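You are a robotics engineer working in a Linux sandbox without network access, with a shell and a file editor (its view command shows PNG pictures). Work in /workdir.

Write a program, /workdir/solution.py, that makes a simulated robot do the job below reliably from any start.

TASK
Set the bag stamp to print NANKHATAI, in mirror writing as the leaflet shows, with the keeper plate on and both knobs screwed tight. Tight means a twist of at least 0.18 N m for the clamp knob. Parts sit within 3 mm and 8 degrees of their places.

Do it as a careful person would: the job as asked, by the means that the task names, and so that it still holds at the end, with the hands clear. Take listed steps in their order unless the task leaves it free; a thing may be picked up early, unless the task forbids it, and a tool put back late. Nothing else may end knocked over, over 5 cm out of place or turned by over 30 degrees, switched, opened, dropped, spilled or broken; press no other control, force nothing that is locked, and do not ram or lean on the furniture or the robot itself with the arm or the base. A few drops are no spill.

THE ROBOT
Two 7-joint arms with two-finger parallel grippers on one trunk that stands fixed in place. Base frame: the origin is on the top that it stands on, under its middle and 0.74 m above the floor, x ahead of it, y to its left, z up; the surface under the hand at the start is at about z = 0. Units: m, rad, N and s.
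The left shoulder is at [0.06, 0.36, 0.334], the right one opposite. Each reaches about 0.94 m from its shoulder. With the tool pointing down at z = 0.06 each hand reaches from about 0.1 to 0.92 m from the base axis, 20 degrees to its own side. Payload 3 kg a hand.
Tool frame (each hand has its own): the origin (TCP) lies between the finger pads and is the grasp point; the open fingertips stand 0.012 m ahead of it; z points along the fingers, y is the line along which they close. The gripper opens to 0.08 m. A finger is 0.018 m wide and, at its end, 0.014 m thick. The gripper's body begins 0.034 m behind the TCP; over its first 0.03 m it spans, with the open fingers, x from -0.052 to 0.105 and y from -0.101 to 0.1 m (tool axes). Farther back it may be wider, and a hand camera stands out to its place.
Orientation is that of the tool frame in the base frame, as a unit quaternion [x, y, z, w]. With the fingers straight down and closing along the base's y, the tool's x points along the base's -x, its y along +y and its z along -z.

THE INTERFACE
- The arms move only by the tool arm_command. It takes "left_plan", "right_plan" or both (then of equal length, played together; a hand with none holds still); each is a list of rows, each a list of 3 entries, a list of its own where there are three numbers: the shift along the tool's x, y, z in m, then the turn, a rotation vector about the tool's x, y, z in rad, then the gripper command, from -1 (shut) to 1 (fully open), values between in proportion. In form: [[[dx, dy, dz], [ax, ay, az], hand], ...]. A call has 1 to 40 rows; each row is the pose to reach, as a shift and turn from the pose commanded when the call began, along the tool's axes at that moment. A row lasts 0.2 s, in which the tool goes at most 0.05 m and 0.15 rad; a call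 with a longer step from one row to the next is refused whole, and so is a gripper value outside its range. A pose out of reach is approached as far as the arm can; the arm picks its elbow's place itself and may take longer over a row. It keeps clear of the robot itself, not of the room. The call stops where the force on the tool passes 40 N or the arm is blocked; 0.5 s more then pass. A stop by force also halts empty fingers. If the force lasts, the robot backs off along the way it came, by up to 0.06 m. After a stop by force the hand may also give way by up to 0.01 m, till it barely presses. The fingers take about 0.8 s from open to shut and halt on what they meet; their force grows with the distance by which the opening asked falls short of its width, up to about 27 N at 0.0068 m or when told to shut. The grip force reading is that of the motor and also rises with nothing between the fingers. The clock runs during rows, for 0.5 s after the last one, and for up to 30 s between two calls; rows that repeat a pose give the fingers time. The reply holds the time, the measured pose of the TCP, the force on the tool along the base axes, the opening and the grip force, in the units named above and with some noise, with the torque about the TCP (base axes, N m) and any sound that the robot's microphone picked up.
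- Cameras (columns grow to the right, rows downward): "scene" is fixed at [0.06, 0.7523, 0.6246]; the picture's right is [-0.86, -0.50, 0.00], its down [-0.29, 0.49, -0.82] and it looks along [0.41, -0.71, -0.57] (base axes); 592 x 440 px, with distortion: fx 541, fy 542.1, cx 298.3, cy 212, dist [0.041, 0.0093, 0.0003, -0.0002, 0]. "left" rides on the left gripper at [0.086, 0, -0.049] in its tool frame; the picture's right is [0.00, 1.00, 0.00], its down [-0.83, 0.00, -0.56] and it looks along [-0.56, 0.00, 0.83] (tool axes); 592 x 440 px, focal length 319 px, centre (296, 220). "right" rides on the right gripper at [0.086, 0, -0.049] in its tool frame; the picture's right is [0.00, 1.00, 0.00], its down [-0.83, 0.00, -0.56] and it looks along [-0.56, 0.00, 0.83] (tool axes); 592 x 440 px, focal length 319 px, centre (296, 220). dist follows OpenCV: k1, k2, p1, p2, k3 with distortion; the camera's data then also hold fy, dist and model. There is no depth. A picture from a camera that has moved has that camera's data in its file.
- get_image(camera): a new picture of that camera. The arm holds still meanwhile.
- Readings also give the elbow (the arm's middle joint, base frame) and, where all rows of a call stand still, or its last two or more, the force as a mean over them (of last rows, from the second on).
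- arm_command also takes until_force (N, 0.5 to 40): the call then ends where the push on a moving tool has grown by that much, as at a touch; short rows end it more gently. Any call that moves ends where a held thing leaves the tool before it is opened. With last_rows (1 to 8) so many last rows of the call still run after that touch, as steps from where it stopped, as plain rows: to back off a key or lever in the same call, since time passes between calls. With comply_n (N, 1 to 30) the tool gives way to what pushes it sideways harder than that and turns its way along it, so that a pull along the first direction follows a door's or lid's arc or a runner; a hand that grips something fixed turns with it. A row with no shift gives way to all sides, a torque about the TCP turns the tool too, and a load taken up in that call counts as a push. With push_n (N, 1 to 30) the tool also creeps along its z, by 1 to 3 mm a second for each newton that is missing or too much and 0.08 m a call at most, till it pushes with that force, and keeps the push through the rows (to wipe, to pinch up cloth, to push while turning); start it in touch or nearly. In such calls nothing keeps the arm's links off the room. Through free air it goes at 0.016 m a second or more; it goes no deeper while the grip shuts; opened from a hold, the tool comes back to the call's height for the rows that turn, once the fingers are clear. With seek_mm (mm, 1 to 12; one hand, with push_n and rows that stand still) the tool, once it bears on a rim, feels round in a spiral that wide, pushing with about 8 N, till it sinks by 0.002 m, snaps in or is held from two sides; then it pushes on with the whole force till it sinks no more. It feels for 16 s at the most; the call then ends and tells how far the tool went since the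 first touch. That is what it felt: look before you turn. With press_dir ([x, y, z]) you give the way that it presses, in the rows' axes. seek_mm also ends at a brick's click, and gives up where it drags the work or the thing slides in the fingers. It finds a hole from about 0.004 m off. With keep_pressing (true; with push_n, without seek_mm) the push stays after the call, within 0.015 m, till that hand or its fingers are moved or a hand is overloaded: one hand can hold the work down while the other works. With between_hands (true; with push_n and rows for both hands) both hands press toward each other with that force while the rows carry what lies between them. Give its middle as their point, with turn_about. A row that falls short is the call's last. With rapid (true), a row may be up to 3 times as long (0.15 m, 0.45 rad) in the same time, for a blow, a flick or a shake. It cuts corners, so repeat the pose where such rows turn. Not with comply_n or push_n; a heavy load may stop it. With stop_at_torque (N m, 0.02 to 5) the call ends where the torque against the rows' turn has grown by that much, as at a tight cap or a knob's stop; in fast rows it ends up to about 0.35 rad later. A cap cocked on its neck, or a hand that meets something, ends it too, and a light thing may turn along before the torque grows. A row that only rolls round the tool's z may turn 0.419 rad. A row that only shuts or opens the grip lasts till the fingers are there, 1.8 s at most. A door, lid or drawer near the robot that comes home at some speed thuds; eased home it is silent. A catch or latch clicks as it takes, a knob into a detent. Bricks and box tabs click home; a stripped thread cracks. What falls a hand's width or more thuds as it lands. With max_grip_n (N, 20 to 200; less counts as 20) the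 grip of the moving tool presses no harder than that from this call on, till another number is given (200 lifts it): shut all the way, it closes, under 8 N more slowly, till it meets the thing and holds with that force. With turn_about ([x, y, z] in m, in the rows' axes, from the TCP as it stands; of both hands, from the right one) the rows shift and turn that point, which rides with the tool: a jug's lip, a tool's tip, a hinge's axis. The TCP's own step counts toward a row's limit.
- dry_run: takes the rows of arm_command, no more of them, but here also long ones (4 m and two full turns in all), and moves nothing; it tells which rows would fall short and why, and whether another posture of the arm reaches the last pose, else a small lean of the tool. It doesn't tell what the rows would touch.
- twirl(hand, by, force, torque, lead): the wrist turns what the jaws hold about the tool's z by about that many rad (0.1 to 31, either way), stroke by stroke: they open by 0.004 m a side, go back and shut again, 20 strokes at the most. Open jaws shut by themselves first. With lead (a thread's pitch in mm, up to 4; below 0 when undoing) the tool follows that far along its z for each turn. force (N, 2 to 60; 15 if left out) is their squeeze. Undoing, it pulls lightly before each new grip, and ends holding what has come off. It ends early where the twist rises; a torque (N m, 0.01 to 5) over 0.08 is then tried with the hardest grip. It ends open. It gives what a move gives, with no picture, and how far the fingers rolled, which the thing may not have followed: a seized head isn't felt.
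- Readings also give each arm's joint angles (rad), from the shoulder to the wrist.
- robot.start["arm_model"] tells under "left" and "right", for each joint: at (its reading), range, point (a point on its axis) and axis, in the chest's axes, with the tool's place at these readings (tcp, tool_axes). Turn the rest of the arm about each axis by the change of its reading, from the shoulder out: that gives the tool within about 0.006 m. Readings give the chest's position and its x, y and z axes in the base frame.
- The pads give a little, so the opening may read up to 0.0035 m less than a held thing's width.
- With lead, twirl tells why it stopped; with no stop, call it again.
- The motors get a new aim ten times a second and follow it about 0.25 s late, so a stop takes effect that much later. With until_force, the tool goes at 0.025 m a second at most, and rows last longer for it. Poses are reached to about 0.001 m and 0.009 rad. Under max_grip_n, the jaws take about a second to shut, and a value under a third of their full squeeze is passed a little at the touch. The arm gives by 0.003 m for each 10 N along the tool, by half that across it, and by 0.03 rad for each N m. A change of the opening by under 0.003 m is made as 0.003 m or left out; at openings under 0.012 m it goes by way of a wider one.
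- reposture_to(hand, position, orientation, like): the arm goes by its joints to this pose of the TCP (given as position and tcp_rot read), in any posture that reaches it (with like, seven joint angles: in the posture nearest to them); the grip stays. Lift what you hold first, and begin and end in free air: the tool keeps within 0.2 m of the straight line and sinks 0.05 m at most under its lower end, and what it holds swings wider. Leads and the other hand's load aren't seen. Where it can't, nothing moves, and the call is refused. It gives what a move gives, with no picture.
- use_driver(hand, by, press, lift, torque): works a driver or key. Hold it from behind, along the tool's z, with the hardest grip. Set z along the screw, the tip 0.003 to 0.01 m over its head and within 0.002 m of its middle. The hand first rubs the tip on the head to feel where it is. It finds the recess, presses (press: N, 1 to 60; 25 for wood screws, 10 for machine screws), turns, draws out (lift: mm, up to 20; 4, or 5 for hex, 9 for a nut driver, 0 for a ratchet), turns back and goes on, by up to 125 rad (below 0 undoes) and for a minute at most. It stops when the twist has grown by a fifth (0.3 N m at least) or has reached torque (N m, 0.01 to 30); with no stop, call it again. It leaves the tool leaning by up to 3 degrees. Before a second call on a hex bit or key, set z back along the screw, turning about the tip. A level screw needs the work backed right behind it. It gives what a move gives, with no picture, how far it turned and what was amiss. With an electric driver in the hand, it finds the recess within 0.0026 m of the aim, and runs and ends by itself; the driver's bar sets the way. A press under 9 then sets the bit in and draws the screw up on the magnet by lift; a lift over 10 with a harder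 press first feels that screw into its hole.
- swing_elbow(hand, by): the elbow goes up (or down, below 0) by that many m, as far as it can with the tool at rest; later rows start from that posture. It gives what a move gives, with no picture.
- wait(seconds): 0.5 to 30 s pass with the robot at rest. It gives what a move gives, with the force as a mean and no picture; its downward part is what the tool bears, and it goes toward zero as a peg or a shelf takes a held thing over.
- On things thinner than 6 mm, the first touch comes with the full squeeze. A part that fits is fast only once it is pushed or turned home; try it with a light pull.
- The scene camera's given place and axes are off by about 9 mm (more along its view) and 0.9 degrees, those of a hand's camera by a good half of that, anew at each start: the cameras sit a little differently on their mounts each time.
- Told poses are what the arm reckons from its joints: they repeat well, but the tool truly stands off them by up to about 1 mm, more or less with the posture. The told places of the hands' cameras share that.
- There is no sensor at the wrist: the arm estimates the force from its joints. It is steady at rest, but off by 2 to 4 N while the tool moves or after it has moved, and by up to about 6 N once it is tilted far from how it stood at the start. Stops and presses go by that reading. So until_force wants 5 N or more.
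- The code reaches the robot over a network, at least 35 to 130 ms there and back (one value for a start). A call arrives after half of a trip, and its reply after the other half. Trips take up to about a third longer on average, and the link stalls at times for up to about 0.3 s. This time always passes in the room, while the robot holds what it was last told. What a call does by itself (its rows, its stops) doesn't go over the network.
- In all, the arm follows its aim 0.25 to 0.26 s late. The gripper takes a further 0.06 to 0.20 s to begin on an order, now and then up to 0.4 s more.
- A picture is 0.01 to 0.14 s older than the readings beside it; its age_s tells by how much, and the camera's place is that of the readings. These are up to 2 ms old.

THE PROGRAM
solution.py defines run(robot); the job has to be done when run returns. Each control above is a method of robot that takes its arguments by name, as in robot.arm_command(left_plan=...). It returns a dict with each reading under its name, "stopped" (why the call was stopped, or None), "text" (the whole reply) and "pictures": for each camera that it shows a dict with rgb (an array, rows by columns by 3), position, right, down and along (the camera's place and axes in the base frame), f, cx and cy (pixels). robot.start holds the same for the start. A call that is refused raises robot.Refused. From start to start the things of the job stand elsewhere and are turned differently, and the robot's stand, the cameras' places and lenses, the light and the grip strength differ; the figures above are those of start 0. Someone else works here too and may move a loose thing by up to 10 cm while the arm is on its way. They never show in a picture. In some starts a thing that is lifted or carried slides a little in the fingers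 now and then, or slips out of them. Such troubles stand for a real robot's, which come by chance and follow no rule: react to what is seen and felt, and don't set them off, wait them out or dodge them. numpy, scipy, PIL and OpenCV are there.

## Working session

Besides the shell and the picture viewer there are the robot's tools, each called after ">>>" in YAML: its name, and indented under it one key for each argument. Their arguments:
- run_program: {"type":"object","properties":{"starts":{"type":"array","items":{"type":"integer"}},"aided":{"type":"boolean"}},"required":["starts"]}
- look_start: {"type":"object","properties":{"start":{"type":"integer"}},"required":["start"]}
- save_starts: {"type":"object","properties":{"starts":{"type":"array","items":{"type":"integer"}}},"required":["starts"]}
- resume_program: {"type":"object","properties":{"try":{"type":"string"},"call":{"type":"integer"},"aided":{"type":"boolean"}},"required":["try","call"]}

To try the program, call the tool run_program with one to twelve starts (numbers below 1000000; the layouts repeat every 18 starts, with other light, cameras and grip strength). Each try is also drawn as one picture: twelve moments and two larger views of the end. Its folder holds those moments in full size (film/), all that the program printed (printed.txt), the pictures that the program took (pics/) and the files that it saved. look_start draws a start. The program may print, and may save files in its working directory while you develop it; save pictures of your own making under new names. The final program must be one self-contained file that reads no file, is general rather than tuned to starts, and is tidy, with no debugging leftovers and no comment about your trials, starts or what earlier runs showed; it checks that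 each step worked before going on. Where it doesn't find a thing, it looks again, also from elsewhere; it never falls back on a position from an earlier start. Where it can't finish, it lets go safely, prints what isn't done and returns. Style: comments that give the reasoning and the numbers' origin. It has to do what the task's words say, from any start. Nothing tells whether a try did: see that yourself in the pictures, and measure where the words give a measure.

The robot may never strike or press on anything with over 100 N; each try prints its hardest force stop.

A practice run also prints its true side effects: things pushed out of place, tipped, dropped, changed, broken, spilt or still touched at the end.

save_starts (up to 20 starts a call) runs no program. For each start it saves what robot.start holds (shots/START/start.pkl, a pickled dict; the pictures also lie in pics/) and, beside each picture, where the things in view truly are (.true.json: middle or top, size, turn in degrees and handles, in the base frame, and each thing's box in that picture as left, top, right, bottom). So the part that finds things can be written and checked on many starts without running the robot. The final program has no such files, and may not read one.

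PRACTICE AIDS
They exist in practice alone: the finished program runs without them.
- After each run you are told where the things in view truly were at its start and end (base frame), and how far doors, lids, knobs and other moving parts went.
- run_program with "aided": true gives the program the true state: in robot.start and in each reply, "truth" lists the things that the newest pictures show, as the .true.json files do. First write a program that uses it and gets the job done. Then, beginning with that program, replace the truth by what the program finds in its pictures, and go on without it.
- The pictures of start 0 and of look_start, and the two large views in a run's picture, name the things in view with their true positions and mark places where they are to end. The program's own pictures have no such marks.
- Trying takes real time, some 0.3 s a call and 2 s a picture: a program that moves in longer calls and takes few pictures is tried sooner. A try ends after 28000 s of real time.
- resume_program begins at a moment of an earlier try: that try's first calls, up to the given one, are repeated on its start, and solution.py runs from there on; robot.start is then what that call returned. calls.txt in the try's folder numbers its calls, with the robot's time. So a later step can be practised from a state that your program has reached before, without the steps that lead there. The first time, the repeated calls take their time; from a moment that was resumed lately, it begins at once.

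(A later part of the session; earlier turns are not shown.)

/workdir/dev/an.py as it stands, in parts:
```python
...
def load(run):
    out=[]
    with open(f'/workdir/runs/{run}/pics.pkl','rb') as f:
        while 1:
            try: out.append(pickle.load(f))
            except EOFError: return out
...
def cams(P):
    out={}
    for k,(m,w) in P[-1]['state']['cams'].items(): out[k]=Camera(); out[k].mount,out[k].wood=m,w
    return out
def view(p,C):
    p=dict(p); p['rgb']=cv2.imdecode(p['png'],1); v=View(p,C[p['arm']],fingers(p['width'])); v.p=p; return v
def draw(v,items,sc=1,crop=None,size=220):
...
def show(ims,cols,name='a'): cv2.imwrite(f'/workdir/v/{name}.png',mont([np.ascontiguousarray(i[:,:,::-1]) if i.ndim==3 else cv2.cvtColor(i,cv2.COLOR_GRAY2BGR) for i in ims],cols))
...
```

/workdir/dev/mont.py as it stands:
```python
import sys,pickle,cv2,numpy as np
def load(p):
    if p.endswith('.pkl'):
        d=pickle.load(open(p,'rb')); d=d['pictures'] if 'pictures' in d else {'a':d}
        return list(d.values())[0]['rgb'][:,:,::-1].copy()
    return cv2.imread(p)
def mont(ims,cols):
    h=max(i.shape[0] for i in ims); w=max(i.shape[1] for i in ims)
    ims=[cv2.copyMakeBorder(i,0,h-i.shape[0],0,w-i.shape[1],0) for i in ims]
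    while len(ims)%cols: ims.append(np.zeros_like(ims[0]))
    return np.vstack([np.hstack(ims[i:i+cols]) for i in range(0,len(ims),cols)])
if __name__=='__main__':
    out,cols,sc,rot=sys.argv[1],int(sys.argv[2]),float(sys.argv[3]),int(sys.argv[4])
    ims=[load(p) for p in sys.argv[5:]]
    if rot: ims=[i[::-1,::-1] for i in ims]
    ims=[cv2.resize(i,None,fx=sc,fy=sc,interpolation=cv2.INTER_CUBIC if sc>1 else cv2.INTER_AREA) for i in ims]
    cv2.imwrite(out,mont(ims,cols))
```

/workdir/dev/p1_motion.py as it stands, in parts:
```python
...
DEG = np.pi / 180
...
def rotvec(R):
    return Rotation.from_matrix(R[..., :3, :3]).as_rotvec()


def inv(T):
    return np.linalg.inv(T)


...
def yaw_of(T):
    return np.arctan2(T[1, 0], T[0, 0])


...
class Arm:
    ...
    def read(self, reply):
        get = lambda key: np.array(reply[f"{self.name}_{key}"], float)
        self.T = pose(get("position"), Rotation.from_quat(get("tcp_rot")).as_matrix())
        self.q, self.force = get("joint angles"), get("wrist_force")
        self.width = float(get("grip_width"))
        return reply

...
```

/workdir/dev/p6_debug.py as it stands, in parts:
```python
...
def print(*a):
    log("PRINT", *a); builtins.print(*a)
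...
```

```bash
cd /workdir && cut -c1-220 runs/010_start0/log.txt; python3 dev/an.py 009_start5 '[43,44,70,71,75,76]' 3 1
```

```text
['stopped', 'text', 'time', 'left_position', 'left_tcp_rot', 'left_wrist_force', 'left_ft_torque', 'left_grip_width', 'left_gripper_force', 'left_joint angles', 'left_elbow', 'right_position', 'right_tcp_rot', 'right_wri
[[ 5.58460508e-01  8.29530577e-01 -9.39445727e-04  2.68300000e-01]
 [ 8.29530577e-01 -5.58458509e-01  1.76495867e-03  2.72800000e-01]
 [ 9.39445727e-04 -1.76495867e-03 -9.99998001e-01  8.58000000e-02]
 [ 0.00000000e+00  0.00000000e+00  0.00000000e+00  1.00000000e+00]] [ 1.234  0.197 -1.011  2.761 -2.59  -0.319  0.682]
NO  (0.37, -0.14, 0.09, -28, True) dq [-0.17  0.29  0.97 -0.69  2.63  0.9  -0.18] z 0.080 0.102 tilt 28 it found no way there; nothing moved
NO  (0.37, -0.14, 0.09, -28, False) dq [-0.17  0.29  0.97 -0.69  2.63  0.9  -0.18] z 0.081 0.102 tilt 28 it found no way there; nothing moved
NO  (0.37, -0.14, 0.09, 152, True) dq [-0.22  0.29  1.02 -0.69  2.58  0.9  -3.29] z 0.080 0.100 tilt 28 it found no way there; nothing moved
NO  (0.37, -0.14, 0.09, 152, False) dq [-0.22  0.29  1.02 -0.69  2.58  0.9  -3.29] z 0.080 0.100 tilt 28 it found no way there; nothing moved
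NO  (0.37, -0.14, 0.15, -28, True) dq [-0.15  0.17  0.95 -0.68  2.63  1.02 -0.18] z 0.083 0.150 tilt 30 it found no way there; nothing moved
NO  (0.37, -0.14, 0.15, -28, False) dq [-0.15  0.17  0.95 -0.68  2.63  1.02 -0.18] z 0.083 0.150 tilt 30 it found no way there; nothing moved
NO  (0.37, 0.0, 0.09, -28, True) dq [-0.32  0.06  0.96 -0.28  2.62  0.72 -0.33] z 0.080 0.094 tilt 20 it found no way there; nothing moved
NO  (0.37, 0.0, 0.09, -28, False) dq [-0.32  0.06  0.96 -0.28  2.62  0.72 -0.33] z 0.080 0.094 tilt 20 it found no way there; nothing moved
NO  (0.37, 0.1, 0.09, -28, True) dq [-0.07 -0.06  0.59 -0.06  2.77  0.64 -0.6 ] z 0.082 0.097 tilt 17 it found no way there; nothing moved
NO  (0.37, 0.1, 0.09, -28, False) dq [-0.07 -0.06  0.59 -0.06  2.77  0.64 -0.6 ] z 0.082 0.097 tilt 17 it found no way there; nothing moved
NO  (0.37, 0.27, 0.09, -28, True) dq [-0.05 -0.27  0.04  0.19  2.34  0.55 -0.72] z 0.085 0.099 tilt 15 it found no way there; nothing moved
NO  (0.37, 0.27, 0.09, -28, False) dq [-0.05 -0.27  0.04  0.19  2.34  0.55 -0.72] z 0.085 0.099 tilt 15 it found no way there; nothing moved
ok  (0.3, 0.2, 0.09, 56, True) dq [-0.08  0.09  0.32 -0.21 -0.08 -0.09 -2.79] z 0.086 0.090 tilt 0 err 0.05 t 4.5
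ok  back dq [ 0.11 -0.08 -0.36  0.22  0.13  0.09  2.74] z 0.086 0.090 tilt 0 err 0.04 t 4.5
ok  (0.3, 0.2, 0.09, 0, True) dq [-0.12  0.08  0.37 -0.22 -0.12 -0.09 -3.72] z 0.086 0.090 tilt 0 err 0.03 t 5.9
ok  back dq [ 0.11 -0.08 -0.36  0.22  0.12  0.09  3.73] z 0.086 0.090 tilt 0 err 0.06 t 5.8
```

View /workdir/v/a.png

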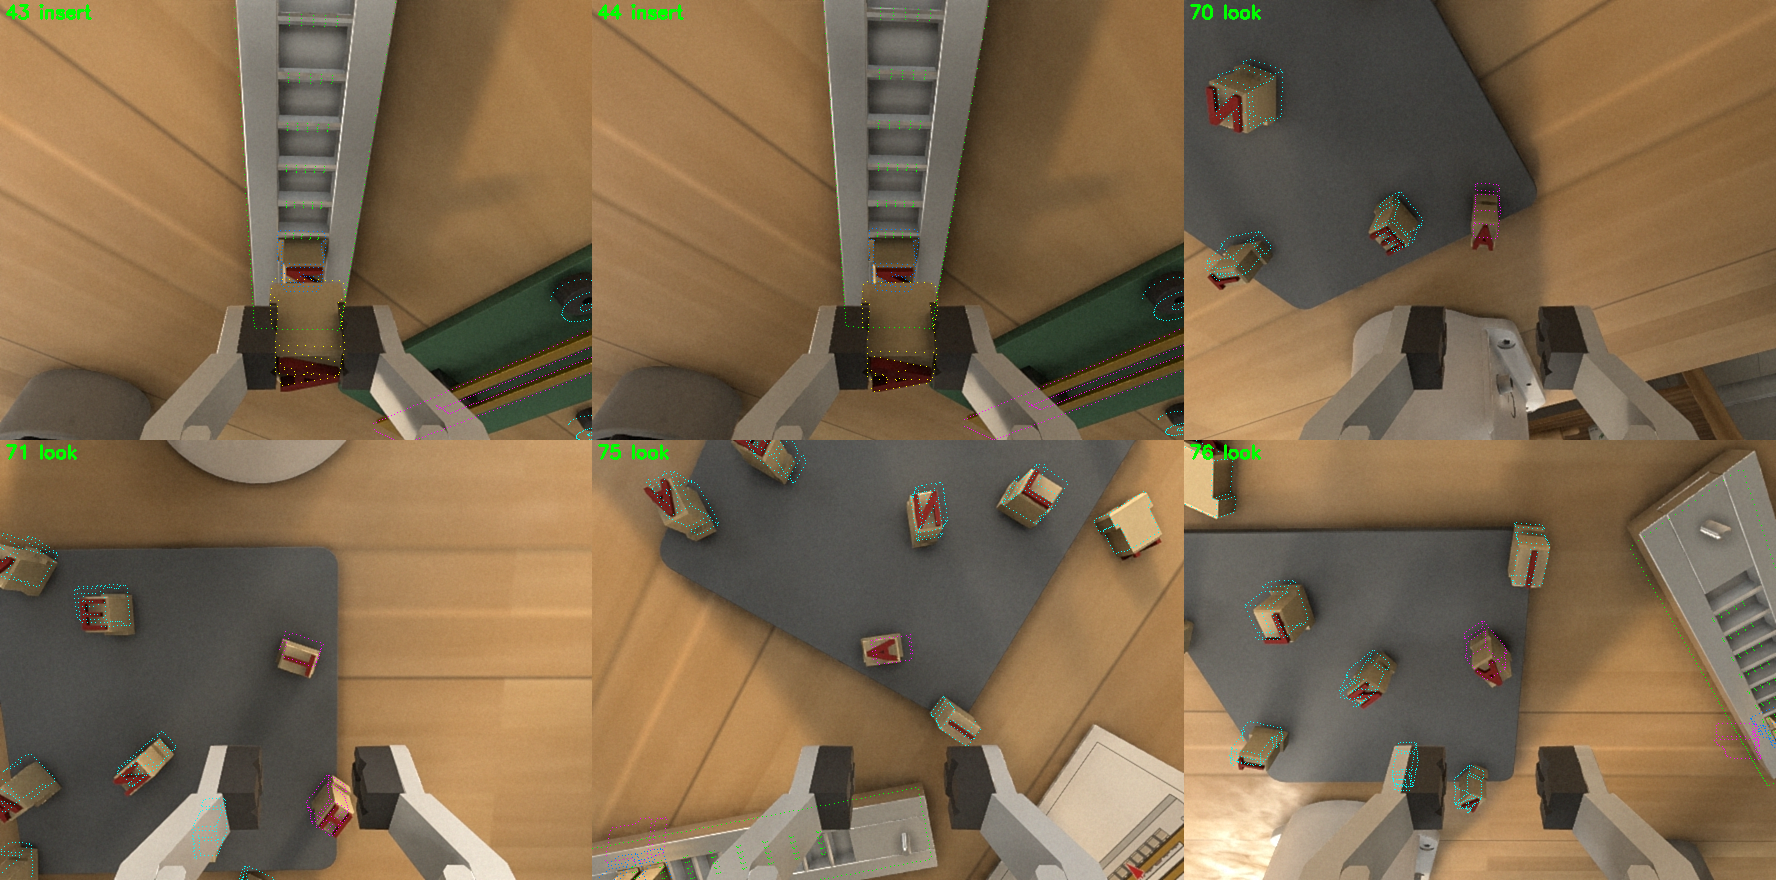

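```bash
cd /workdir && sed -n 1,24p runs/009_start5/log.txt | cut -c1-150; cat > dev/t30.py <<'EOF'
exec(open('/workdir/dev/an.py').read().split("if __name__")[0])
P=load('009_start5'); C=cams(P)
for k in C: print(k,(inv(MOUNT)@C[k].mount)[:3,3]*1e3,rotvec(inv(MOUNT)@C[k].mount)/DEG)
old=pickle.load(open('/workdir/dev/cal1.pkl','rb'))
for k in C: print('old',k,(inv(MOUNT)@old[5,k][0])[:3,3]*1e3,rotvec(inv(MOUNT)@old[5,k][0])/DEG, old[5,k][1][:3,3]*1e3, yaw_of(old[5,k][1])/DEG)
H=P[17]['state']['large']['holder']; print(H[:3,3]*1e3,yaw_of(H)/DEG); H0=P[11]['state']['large']['holder']; print(H0[:3,3]*1e3,yaw_of(H0)/DEG)
show([draw(view(p,C),[(HOLDER,H)]) for p in P[11:17]],3)
EOF
python3 dev/t30.py
```

```text
[7 15s] pic 0 look left
[10 18s] pic 1 look left
[18 31s] pic 2 look right
[22 36s] pic 3 look right
[25 40s] pic 4 look right
[29 47s] pic 5 look right
[32 52s] pic 6 look right
[35 61s] pic 7 look right
[38 65s] pic 8 look right
[41 68s] pic 9 look right
[44 71s] pic 10 look right
[44 71s] calibrated right 6 0.9286898839137645 [0.35 0.71 0.74]
[52 83s] pic 11 look left
[55 87s] pic 12 look left
[58 90s] pic 13 look left
[61 93s] pic 14 look left
[64 97s] pic 15 look left
[67 101s] pic 16 look left
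[67 101s] calibrated left 6 0.9381270903010034 [-6.23  7.99 -1.74]
[67 101s]   new  block@[326. 411.  21.] t0? < h t0 e[-5.9  4.4 -0.5]> [(417, 0.54, 0.64, 59), (417, 0.54, 0.58, 0, 0.008), (386, 0.25, 0.67, 98, 0.008
[67 101s]   new  block@[231. 384.  21.] t0? < t t0 e[-5.8 -0.6 -0.5]> [(628, 0.64, 0.72, 78), (628, 0.64, 0.62, 0, 0.008), (444, 0.56, 0.55, 0, 0.008)
[67 101s]   new  block@[301. 317.  21.] t0? < n t0 e[ 3.1 -1.3 -0.5]> [(635, 0.81, 0.59, 47), (635, 0.81, 0.62, 0, 0.008), (575, 0.84, 0.57, 0, 0.008)
[67 101s]   new  block@[185. 224.  21.] t0? < a t0 e[-0.6 -2.2 -0.5]> [(859, 1.06, 0.78, 47), (859, 1.06, 0.75, 0, 0.008), (610, 0.87, 0.49, 19, 0.008
[67 101s]   new  block@[217. 273.  21.] t0? < e t0 e[ 5.5 -3.4 -0.5]> [(692, 0.81, 0.64, 62), (692, 0.81, 0.59, 0, 0.008), (566, 0.73, 0.65, 24, 0.008
left [-6.23  7.99 -1.74] [ 0.3   0.92 -1.54]
right [0.35 0.71 0.74] [-0.13  0.87 -2.12]
old left [-2.35  6.97 -1.86] [ 0.18 -0.24  0.62] [309.95  38.01  -0.  ] 40.2253395214722
old right [ 3.07 -0.1   1.45] [-0.32  0.05 -0.28] [309.53  36.94  -0.  ] 40.61527295599971
[309.43  38.24  -0.  ] -137.41068116157354
[311.04  38.34   0.  ] -137.39918539586262
```

View /workdir/v/a.png

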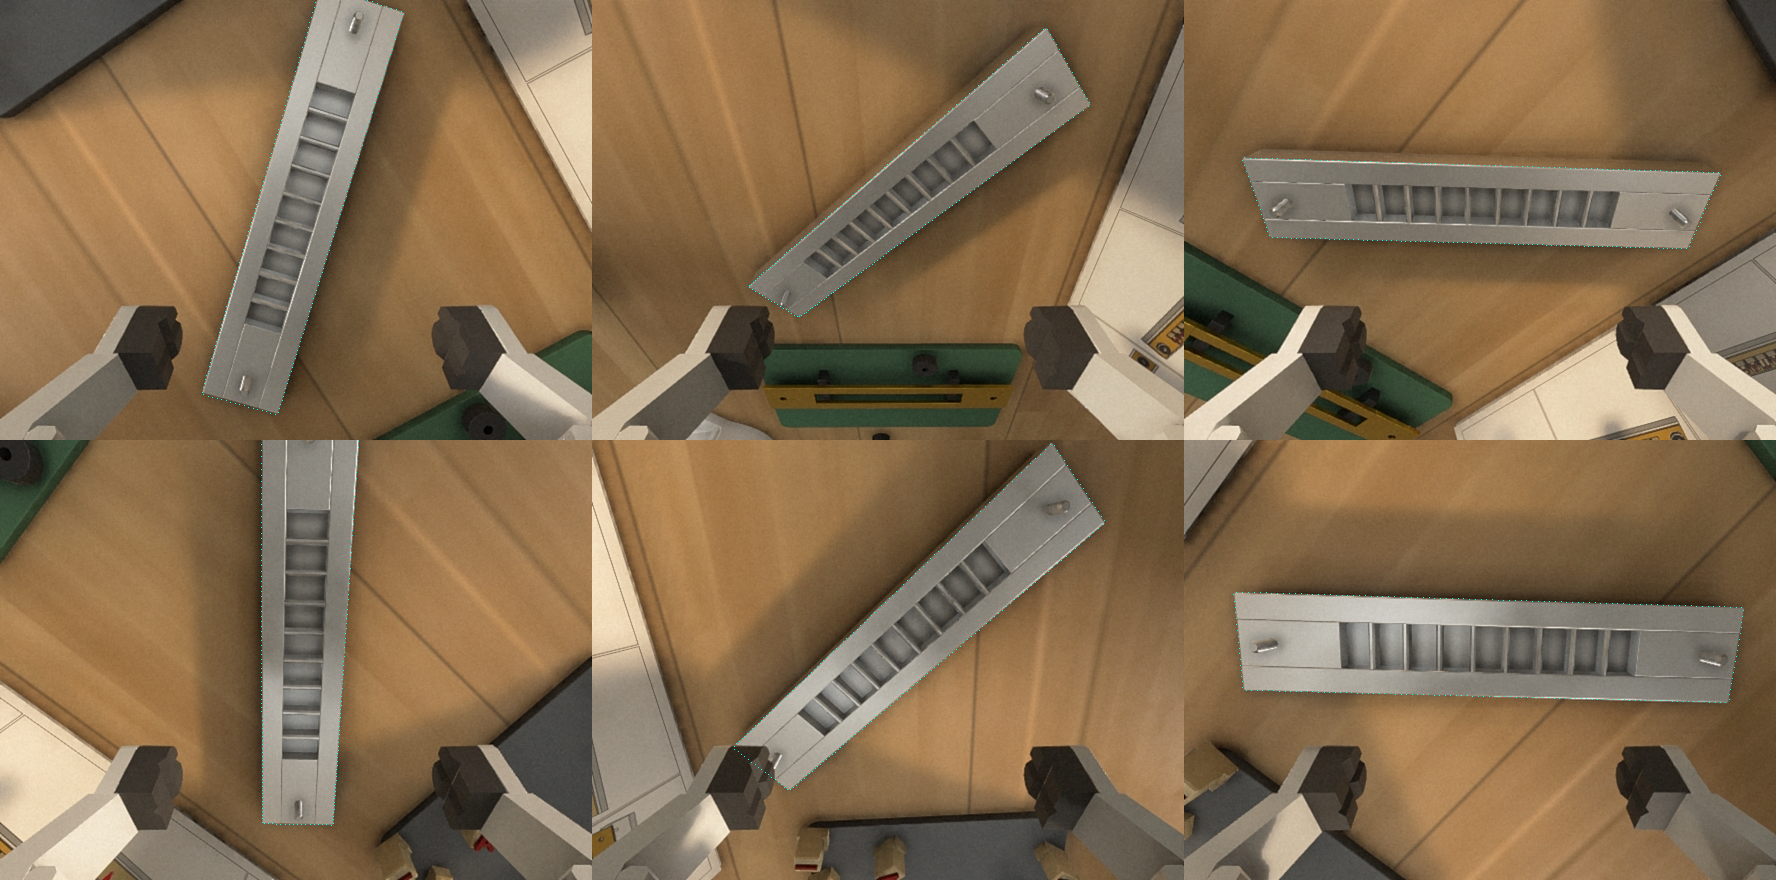

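```bash
cd /workdir; cat build.sh; wc -l dev/p*.py
```

```text
## Physics (run 006)
Insert with truth works (until_force 6, step 2mm); after a force stop "the commanded pose now lies on the row's line, as far along as the tool got". Grip widths read: block y 18.4-18.7, plate 41.5, knob 24.8-25.2.
Start 0 has slips (block slid 3.5mm, plate 2mm). Knob: touches thread with its bottom at z=28, seated z=22; pitch 1mm, ~38 rad; twirl(by=20,torque=.25,lead=1) does ~17 rad in 60 s; stopped='the twist at the wrist rose to the torque asked for'; ends open (39mm). Holder heavy: did not turn at .25 Nm, drifted 3mm. Holder sides reflect wood.
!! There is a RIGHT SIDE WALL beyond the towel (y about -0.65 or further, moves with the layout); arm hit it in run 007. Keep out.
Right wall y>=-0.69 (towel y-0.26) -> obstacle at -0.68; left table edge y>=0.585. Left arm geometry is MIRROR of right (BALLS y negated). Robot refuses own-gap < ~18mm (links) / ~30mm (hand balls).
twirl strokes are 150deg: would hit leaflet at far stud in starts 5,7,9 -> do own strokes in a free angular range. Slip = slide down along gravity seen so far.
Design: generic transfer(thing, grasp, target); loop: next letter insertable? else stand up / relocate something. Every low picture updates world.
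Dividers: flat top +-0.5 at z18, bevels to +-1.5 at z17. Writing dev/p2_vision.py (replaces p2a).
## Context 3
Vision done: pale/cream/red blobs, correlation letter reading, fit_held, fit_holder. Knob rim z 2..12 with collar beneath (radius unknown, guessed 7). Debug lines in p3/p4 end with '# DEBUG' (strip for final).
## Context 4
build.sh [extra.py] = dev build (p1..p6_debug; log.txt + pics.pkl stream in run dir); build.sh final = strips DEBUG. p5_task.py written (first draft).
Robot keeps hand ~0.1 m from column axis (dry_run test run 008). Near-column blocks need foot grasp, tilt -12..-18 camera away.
#!/bin/sh
cd /workdir
if [ "$1" = final ]; then cat dev/p1_motion.py dev/p2_vision.py dev/p3_scene.py dev/p4_plan.py dev/p5_task.py | grep -v '# DEBUG' > solution.py
else cat dev/p1_motion.py dev/p2_vision.py dev/p3_scene.py dev/p4_plan.py dev/p5_task.py dev/p6_debug.py $1 > solution.py; fi
python3 -m py_compile solution.py
   497 dev/p1_motion.py
   556 dev/p2_old.py
   631 dev/p2_vision.py
   196 dev/p2a.py
   213 dev/p3_old.py
   322 dev/p3_scene.py
   231 dev/p4_old.py
   285 dev/p4_plan.py
   427 dev/p5_task.py
    68 dev/p6_debug.py
  3426 total
```

```bash
cd /workdir; cat dev/p1_motion.py
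```

```text
import itertools
from collections import defaultdict
from dataclasses import dataclass, field, replace

import cv2
import numpy as np
from scipy import ndimage
from scipy.spatial.transform import Rotation

MM = 1e-3
DEG = np.pi / 180


class Trouble(Exception):
    """A step did not work out; the caller looks again and retries, or gives up."""


# ----------------------------------------------------------------------------------------------
# Poses and boxes
# ----------------------------------------------------------------------------------------------

def rot(axis, angle):
    """Rotation matrices about the x (0), y (1) or z (2) axis, for one angle or an array."""
    angle = np.asarray(angle, float)
    i, j = (axis + 1) % 3, (axis + 2) % 3
    R = np.zeros(angle.shape + (3, 3))
    R[..., axis, axis] = 1
    R[..., i, i] = R[..., j, j] = np.cos(angle)
    R[..., j, i] = np.sin(angle)
    R[..., i, j] = -R[..., j, i]
    return R


def pose(p=(0, 0, 0), R=np.eye(3)):
    """4 x 4 poses from positions and rotation matrices."""
    p, R = np.asarray(p, float), np.asarray(R, float)
    T = np.zeros(np.broadcast_shapes(p.shape[:-1], R.shape[:-2]) + (4, 4))
    T[..., :3, :3], T[..., :3, 3], T[..., 3, 3] = R, p, 1
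    return T


def shift(x=0.0, y=0.0, z=0.0):
    return pose((x, y, z))


def spin(axis, angle):
    return pose(R=rot(axis, angle))


def flat(x, y, z, yaw):
    return pose((x, y, z), rot(2, yaw))


def twist(v):
    """The pose for six numbers: a shift and a rotation vector."""
    return pose(v[:3], cv2.Rodrigues(np.asarray(v[3:6], float))[0])


def rotvec(R):
    return Rotation.from_matrix(R[..., :3, :3]).as_rotvec()


def inv(T):
    return np.linalg.inv(T)


def carry(T, points):
    """Points given in the frame T, in the frame that T is given in."""
    return np.asarray(points, float) @ T[:3, :3].T + T[:3, 3]


def norm(v):
    return np.linalg.norm(v, axis=-1)


def apart(A, B):
    """Distance and angle between two poses."""
    return norm(A[:3, 3] - B[:3, 3]), norm(rotvec(inv(A) @ B))


def between(A, B, part):
    """The pose that part of the way from A to B."""
    return shift(*(B - A)[:3, 3] * part) @ A @ twist(np.r_[0, 0, 0, rotvec(inv(A) @ B) * part])


def yaw_of(T):
    return np.arctan2(T[1, 0], T[0, 0])


def wrap(angle):
    return (angle + np.pi) % (2 * np.pi) - np.pi


DOWN = spin(1, np.pi)  # the tool with its fingers straight down, its camera nearest the robot


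@dataclass
class Boxes:
    """A set of oriented boxes: the poses of their middles and their half sizes."""
    T: np.ndarray
    half: np.ndarray

    @staticmethod
    def mm(*spans):
        """Boxes from (x0, x1, y0, y1, z0, z1) in millimetres."""
        s = np.array(spans, float).reshape(-1, 3, 2) * MM
        return Boxes(pose(s.mean(2)), np.abs(s[..., 1] - s[..., 0]) / 2)

    def at(self, T):
        """The boxes carried to one pose, or copies of them at each of several."""
        moved = np.reshape(T, (-1, 1, 4, 4)) @ self.T
        return Boxes(moved.reshape(-1, 4, 4), np.tile(self.half, (len(moved), 1)))

    def __add__(self, other):
        return Boxes(np.concatenate([self.T, other.T]), np.concatenate([self.half, other.half]))

    def __getitem__(self, which):
        return Boxes(self.T[which], self.half[which])

    def grown(self, by):
        return Boxes(self.T, self.half + by)

    def near(self, point, within):
        return self[norm(np.maximum(np.abs(self.local(point)) - self.half, 0)) < within]

    @property
    def corners(self):
        """The eight corners of each box: (boxes, 8, 3)."""
        own = self.half[:, None] * np.array(list(itertools.product((-1, 1), repeat=3)))
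        return own @ self.T[:, :3, :3].swapaxes(1, 2) + self.T[:, None, :3, 3]

    def local(self, points):
        """Points in the axes of every box: (points, boxes, 3)."""
        R, c = self.T[:, :3, :3], self.T[:, :3, 3]
        return np.tensordot(points, R, ([-1], [1])) - np.einsum("bi,bij->bj", c, R)

    def distance(self, points):
        """From each point to the nearest box; below zero inside one."""
        d = np.abs(self.local(points)) - self.half
        return (norm(np.maximum(d, 0)) + np.minimum(d.max(-1), 0)).min(-1, initial=1.0)

    def gaps(self, other, enough=0.03):
        """From each box to the nearest of the others, by separating axes, up to `enough`."""
        out = np.full(len(self.T), enough)
        beyond = np.maximum(np.abs(other.local(self.T[:, :3, 3])) - other.half, 0)
        i, j = np.nonzero(norm(beyond) < norm(self.half)[:, None] + enough)
        A, B = self.T[i, :3, :3].swapaxes(1, 2), other.T[j, :3, :3].swapaxes(1, 2)
        crossed = np.cross(A[:, :, None], B[:, None]).reshape(-1, 9, 3)
        axes = np.concatenate([A, B, crossed / np.maximum(norm(crossed), 1e-6)[..., None]], 1)
        reach = (np.abs(axes @ A.swapaxes(1, 2)) @ self.half[i, :, None]
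                 + np.abs(axes @ B.swapaxes(1, 2)) @ other.half[j, :, None])
        gap = (np.abs(axes @ (self.T[i, :3, 3:] - other.T[j, :3, 3:])) - reach)[..., 0]
        np.minimum.at(out, i, np.where(norm(axes) > 0.5, gap, -1).max(1, initial=-1))
        return out

    def hide(self, eye, points):
        """Which points have a box between them and the eye."""
        a, b = self.local(eye[None]), self.local(points)
        d = np.where(np.abs(b - a) < 1e-9, 1e-9, b - a)
        t0, t1 = (-self.half - a) / d, (self.half - a) / d
        enter, leave = np.minimum(t0, t1).max(-1), np.maximum(t0, t1).min(-1)
        return ((enter < leave) & (leave > 0) & (enter < 1)).any(1)


NOTHING = Boxes(np.zeros((0, 4, 4)), np.zeros((0, 3)))
TABLE = Boxes.mm((-500, 1500, -1500, 1500, -200, 0))
CLUTTER = Boxes.mm((100, 1500, -1500, 1500, 0, 35))     # where a block may have been put unseen


# ----------------------------------------------------------------------------------------------
# The arms
# ----------------------------------------------------------------------------------------------

# The hand in tool axes: the spans that the robot's description gives, split into palm, rear box,
# camera stalk and camera as one hand's camera shows the other hand.
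PALM = (Boxes.mm((-22, 22, -102, 102, -64, -34), (-32, 32, -104, 104, -150, -64),
                 (-52, -20, -19, 19, -85, -46), (30, 95, -7, 7, -100, -66))
        + Boxes.mm((-15, 15, -15, 15, -15, 15)).at(shift(0.1, 0, -0.067) @ spin(1, -34 * DEG)))

# Links, from arm_model: shoulder to elbow, elbow to wrist and wrist to TCP, each in its own axes.
UPPER_ARM, FOREARM, WRIST = np.array([[0.0825, 0, 0.316], [-0.0825, 0, 0.384], [-0.088, 0, 0.207]])

# Balls that cover the right arm's links: the joint whose frame carries each, its middle and its
# radius in mm. The left arm is the mirror image.
BALLS = np.array([
    (0, -10, 0, -290, 85), (0, 0, 0, -200, 65), (0, 0, 0, -120, 68), (1, 0, -65, 0, 68),
    (1, 0, 65, 0, 68), (2, 0, 0, 100, 72), (2, 0, 0, 190, 66), (3, 45, 30, 270, 66),
    (4, 0, 52, 0, 62), (4, 0, -52, 0, 62), (4, -82, 0, 90, 66), (4, -82, 0, 170, 62),
    (5, 0, 60, -150, 48), (5, 0, 85, -80, 42), (5, 0, 75, 0, 58), (5, 0, 0, 0, 58),
    (7, 0, 0, -225, 58), (7, 0, 0, -175, 52), (7, 0, 0, -130, 50)], float)
FIRST_FREE_BALL = 6   # the ones before it belong to the column, which stands on the table
HAND_BALLS = np.array([(0, y, z, 31) for y in (-75, -25, 25, 75) for z in (-60, -110)]
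                      + [(100, 0, -67, 17), (-32, 0, -65, 22), (0, 0, 0, 15)], float) * MM


def fingers(opening):
    """The two fingers: a tip 18 mm wide and 15 mm thick, and a stem that bends outward."""
    h = opening / 2 / MM
    return Boxes.mm(*[(-x, x, s * (h + y0), s * (h + y1), z0, z1) for s in (-1, 1)
                      for x, y0, y1, z0, z1 in ((9, 0, 15, -10, 12), (10, 5, 21, -17, -10),
                                                (11, 10, 27, -34, -17))])


def hand_gap(poses, opening, obstacles, enough=0.03):
    """The least room round the hand at each pose."""
    hand = PALM + fingers(opening)
    return hand.at(np.array(poses)).gaps(obstacles, enough).reshape(-1, len(hand.T)).min(1)


class Chain:
    """One arm's kinematics. Its joints turn about z, y, z, y, z, y, z; the left one's z are reversed."""

    def __init__(self, model, chest):
        self.shoulder = np.add(chest, model["point"][0])
        side = np.sign(model["axis"][0][2])
        self.sign = np.array([side, 1, side, 1, side, 1, side])
        self.low, self.high = np.array(model["range"]).T

    def frames(self, q):
        """The frames of the column and of the seven links, the last at the TCP: (8, ..., 4, 4)."""
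        u = np.asarray(q) * self.sign
        out = [pose(self.shoulder, rot(2, np.zeros(u.shape[:-1])))]
        for k in range(7):
            link = {3: UPPER_ARM, 4: FOREARM, 6: WRIST}.get(k, (0, 0, 0))
            out.append(out[-1] @ pose(link, rot(2 - k % 2, u[..., k])))
        return np.array(out)

    def tool(self, q):
        return self.frames(q)[7]

    def balls(self, q):
        """Middles and radii of the balls round the links, then of those round the hand."""
        F = self.frames(np.reshape(q, (-1, 7)))
        joint = np.r_[BALLS[:, 0].astype(int), [7] * len(HAND_BALLS)]
        ball = np.vstack([BALLS[:, 1:] * MM, HAND_BALLS]) * [1, self.sign[0], 1, 1]
        middles = np.einsum("bnij,bj->nbi", F[joint, :, :3, :3], ball[:, :3])
        return middles + F[joint, :, :3, 3].swapaxes(0, 1), ball[:, 3]

    def solve(self, T, count=150):
        """All postures that reach T: the last joint is stepped through, the rest follow from it."""
        u7 = np.linspace(self.low[6], self.high[6], count) * self.sign[6]
        R6 = T[:3, :3] @ rot(2, -u7)
        wrist = T[:3, 3] - R6 @ WRIST - self.shoulder
        bend = np.arctan2(UPPER_ARM[0], UPPER_ARM[2]) - np.arctan2(FOREARM[0], FOREARM[2])
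        a, b = norm(UPPER_ARM), norm(FOREARM)
        out = []
        with np.errstate(invalid="ignore", divide="ignore"):
            u4 = bend + np.arccos((norm(wrist) ** 2 - a * a - b * b) / (2 * a * b))
            seen4 = rot(1, -u4) @ UPPER_ARM + FOREARM       # the wrist in the forearm's axes
            seen6 = np.einsum("nji,nj->ni", R6, wrist)      # and in those of the sixth link
            first = np.arcsin(-seen6[:, 1] / seen4[:, 0])
            for u5 in (first, wrap(np.pi - first)):
                u6 = (np.arctan2(seen4[:, 0] * np.cos(u5), seen4[:, 2])
                      - np.arctan2(seen6[:, 0], seen6[:, 2]))
                R3 = R6 @ rot(1, -u6) @ rot(2, -u5) @ rot(1, -u4)
                for s in (1, -1):
                    out.append(np.stack([np.arctan2(s * R3[:, 1, 2], s * R3[:, 0, 2]),
                                         s * np.arccos(R3[:, 2, 2]),
                                         np.arctan2(s * R3[:, 2, 1], -s * R3[:, 2, 0]),
                                         u4, u5, wrap(u6), u7], 1))
            q = np.vstack(out) * self.sign
            return q[self.slack(q) > 0.04]

    def follow(self, q, A, B):
        """Takes postures from pose A to B by the least joint motion; tells which ones get there."""
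        distance, angle = apart(A, B)
        count = int(max(distance / 0.04, angle / 0.3)) + 1
        for k in np.r_[np.arange(1, count + 1) / count, 1, 1]:
            F, T = self.frames(q), between(A, B, k)
            axes = np.stack([F[j + 1, :, :3, 2 - j % 2] * self.sign[j] for j in range(7)], 2)
            arms = (F[7, :, :3, 3] - F[1:, :, :3, 3]).transpose(1, 2, 0)
            J = np.concatenate([np.cross(axes, arms, axis=1), axes], 1)
            error = np.c_[T[:3, 3] - F[7, :, :3, 3], rotvec(T @ inv(F[7]))]
            Jt = J.swapaxes(1, 2)
            q = q + (Jt @ np.linalg.solve(J @ Jt + 1e-4 * np.eye(6), error[..., None]))[..., 0]
        return q, (norm(error) < 0.003) & (self.slack(q) > 0.02)

    def slack(self, q):
        """How far the tightest joint is from its end, in rad."""
        return np.minimum(q - self.low, self.high - q).min(-1)


class Arm:
    """Plans and makes one arm's moves. `scene` gives what stands in the way."""

    def __init__(self, robot, name, scene):
        self.robot, self.name, self.scene = robot, name, scene
        self.chain = Chain(robot.start["arm_model"][name], robot.start["chest position"])
        self.other = None
        self.opening = 0.08     # as commanded
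        self.load = NOTHING     # what the hand holds, in tool axes
        self.read(robot.start)
        self.aim = self.T       # as commanded: rows count from here

    def read(self, reply):
        get = lambda key: np.array(reply[f"{self.name}_{key}"], float)
        self.T = pose(get("position"), Rotation.from_quat(get("tcp_rot")).as_matrix())
        self.q, self.force = get("joint angles"), get("wrist_force")
        self.width = float(get("grip_width"))
        return reply

    # Planning

    def link_gap(self, q, obstacles):
        """The least room between the links and the obstacles, the other arm and the own column.

        The robot keeps a margin to itself and refuses postures within it: some 10 mm between these
        balls of the two arms, 18 mm between wrist and column and 30 mm between hand and column.
        """
        middles, radii = self.chain.balls(q)
        free = slice(FIRST_FREE_BALL, len(BALLS))
        room = (obstacles.distance(middles[:, free]) - radii[free]).min(1)
        theirs, _ = self.other.chain.balls(self.other.q)
        across = (norm(middles[:, FIRST_FREE_BALL:, None] - theirs[0]) - radii
                  - np.where(np.arange(len(radii)) < 3, 0.03, 0.01))
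        room = np.minimum(room, (across - radii[FIRST_FREE_BALL:, None]).min((1, 2)))
        wrist, column = slice(12, None), slice(0, FIRST_FREE_BALL + 1)
        own = norm(middles[:, wrist, None] - middles[:, None, column]) - radii[column]
        margins = np.where(np.arange(len(radii)) < len(BALLS), 0.018, 0.03)
        return np.minimum(room, (own - (radii + margins)[wrist, None]).min((1, 2)))

    def postures(self, poses, obstacles):
        """Postures for the first pose from which the others follow without a jump, with costs.

        The cost grows near a joint's end, near the stretched arm, near things and with the elbow
        low; the sum is taken at the worst of the poses.
        """
        start = q = self.chain.solve(poses[0])
        cost = np.zeros(len(q))
        for k, T in enumerate(poses):
            if k and len(q):
                q, followed = self.chain.follow(q, poses[k - 1], T)
                start, q, cost = start[followed], q[followed], cost[followed]
            if not len(q):
                break
            room = self.link_gap(q, obstacles)
            here = (8 * np.maximum(0.35 - self.chain.slack(q), 0) + 3 * np.maximum(1.0 - q[:, 3], 0)
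                    + 60 * np.maximum(0.035 - room, 0) + 0.25 * np.abs(q[:, [2, 4]]).sum(1)
                    + 4 * np.maximum(0.5 - self.chain.frames(q)[4, :, 2, 3], 0))
            keep = room > 0.003
            start, q, cost = start[keep], q[keep], np.maximum(cost, here)[keep]
        return start, cost

    def effort(self, poses, obstacles):
        """The cost of the best posture for these poses; infinite if there is none."""
        return self.ranked(poses, obstacles)[1].min(initial=np.inf)

    def ranked(self, poses, obstacles):
        """The same postures, best first, counting also the way to them."""
        q, cost = self.postures(poses, obstacles)
        way = np.abs(q - self.q)
        cost = cost + 0.25 * way[:, :6].sum(1) + 0.1 * way[:, 6]
        order = np.argsort(cost)
        return q[order], cost[order]

    def path_room(self, q, obstacles):
        """Room at each posture of a path, for links, hand and load."""
        poses = self.chain.tool(q)
        room = np.minimum(self.link_gap(q, obstacles) + 0.01,
                          hand_gap(poses, max(self.opening, self.width), obstacles))
        if len(self.load.T):
            gaps = self.load.at(poses).gaps(obstacles)
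            room = np.minimum(room, gaps.reshape(len(q), -1).min(1))
        return room

    def route(self, goal, obstacles):
        """Postures to pass on the way to the goal, joined by straight moves of the joints."""
        ends = np.array([self.q, goal])
        end_room, end_points = self.path_room(ends, obstacles), self.chain.tool(ends)[:, :3, 3]

        def free(a, b):
            # 20 mm of room are asked on the way, less only where an end itself has less.
            q = np.linspace(a, b, int(np.abs(b - a).max() / 0.03) + 2)
            away = norm(self.chain.tool(q)[:, None, :3, 3] - end_points)
            asked = np.minimum((end_room - 0.002 + 0.15 * away).min(1), 0.02)
            return (self.path_room(q, obstacles) >= asked).all()

        def raised(q, by):
            found = self.chain.solve(shift(z=by) @ self.chain.tool(q))
            return found[np.abs(found - q).max(1).argmin()] if len(found) else q

        if free(self.q, goal):
            return [goal]
        for by in (0.04, 0.09, 0.16):
            a, b = raised(self.q, by), raised(goal, by)
            for path in ([a, goal], [b, goal], [a, b, goal]):
                if all(free(*leg) for leg in zip([self.q] + path, path)):
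                    return path
        # Failing that, two trees of random postures grow from the ends until they meet.
        random = np.random.default_rng(0)
        trees = [[[end]] + [[end, up] for up in (raised(end, 0.05), raised(end, 0.12))
                            if free(end, up)] for end in ends]
        for attempt in range(300):
            mine, theirs = trees[attempt % 2], trees[1 - attempt % 2]
            wish = random.uniform(0, 1) * (goal - self.q) + self.q + random.normal(0, 0.6, 7)
            wish = np.clip(wish, self.chain.low + 0.1, self.chain.high - 0.1)
            branch = min(mine, key=lambda path: norm(path[-1] - wish))
            wish = branch[-1] + (wish - branch[-1]) * min(1, 1.0 / norm(wish - branch[-1]))
            if not free(branch[-1], wish):
                continue
            mine.append(branch + [wish])
            meets = min(theirs, key=lambda path: norm(path[-1] - wish))
            if free(wish, meets[-1]):
                path = (mine[-1] + meets[::-1])[::-1 if attempt % 2 else 1]
                short = [path[0]]
                while len(path) > 1:
                    k = next((k for k in range(len(path) - 1, 1, -1) if free(path[0], path[k])), 1)
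                    path = path[k:]
                    short.append(path[0])
                return short[1:]
        return None

    # Moving

    def reposture(self, q):
        """Goes straight in the joints, in legs that stay within what reposture_to allows."""
        points = self.chain.tool(np.linspace(self.q, q, 13))[:, :3, 3]
        strays = norm(points - np.linspace(points[0], points[-1], 13)).max()
        if strays > 0.12 or points[:, 2].min() < points[[0, -1], 2].min() - 0.03:
            self.reposture((self.q + q) / 2)
            return self.reposture(q)
        T = self.chain.tool(q)
        try:
            reply = self.read(self.robot.reposture_to(
                hand=self.name, position=T[:3, 3].tolist(), like=q.tolist(),
                orientation=Rotation.from_matrix(T[:3, :3]).as_quat().tolist()))
        except self.robot.Refused as refusal:
            raise Trouble(f"the {self.name} arm can't take a posture: {refusal}")
        if not self.arrive(T) or reply["stopped"]:
            raise Trouble(f"the {self.name} arm was stopped on its way: {reply['stopped']}")

    def arrive(self, T):
        """Notes the commanded pose: T if the tool got there, else where the tool stands."""
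        distance, angle = apart(self.T, T)
        there = distance < 0.003 and angle < 0.03
        self.aim = T if there else self.T
        return there

    def go(self, poses):
        """Travels to the first pose, in a posture that also suits the others."""
        obstacles = self.scene.obstacles()
        found, _ = self.ranked(poses, obstacles)
        problem = Trouble(f"the {self.name} arm finds no way to {poses[0][:3, 3].round(3)}")
        for _ in range(3):
            if not len(found):
                break
            path = self.route(found[0], obstacles + CLUTTER)
            try:
                for q in path or []:
                    self.reposture(q)
                if path and (len(poses) == 1 or self.reaches(poses[1:])):
                    return
            except Trouble as trouble:
                problem = trouble
            found = found[np.abs(found - found[0]).max(1) > 0.4]
        raise problem

    def rows(self, poses):
        hand = float(np.clip(self.opening / 0.04 - 1, -1, 1))
        steps = inv(self.aim) @ np.array(poses)
        return [[S[:3, 3].tolist(), rotvec(S).tolist(), hand] for S in steps]

    def reaches(self, poses):
        """Whether the robot itself finds these poses in reach from where the arm stands."""
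        reply = self.robot.dry_run(**{f"{self.name}_plan": self.rows(poses)})
        return "fall short" not in reply["text"]

    def move(self, *targets, step=0.025, rest=0, **options):
        """Moves the tool in straight lines. Returns why the call was stopped, or None."""
        poses = [self.aim]
        for T in targets:
            A, (distance, angle) = poses[-1], apart(poses[-1], T)
            count = max(1, int(np.ceil(max(distance / step, angle / 0.12))))
            poses += [between(A, T, k / count) for k in range(1, count + 1)]
        poses = poses[1:] + poses[-1:] * rest
        for first in range(0, len(poses), 40):
            part = poses[first:first + 40]
            reply = self.read(self.robot.arm_command(**{f"{self.name}_plan": self.rows(part)},
                                                     **options))
            if reply["stopped"]:
                self.aim = self.T
                return reply["stopped"]
            if not self.arrive(part[-1]):
                return "fell short"
        return None

    def glide(self, *targets, **options):
        """A move through free air, which nothing should stop."""
        stopped = self.move(*targets, **options)
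        if stopped:
            raise Trouble(f"the {self.name} arm stopped: {stopped}")

    def grip(self, opening, **options):
        """Sets the fingers and returns the width they come to."""
        self.opening = opening
        self.move(self.aim, **options)
        return self.width
```

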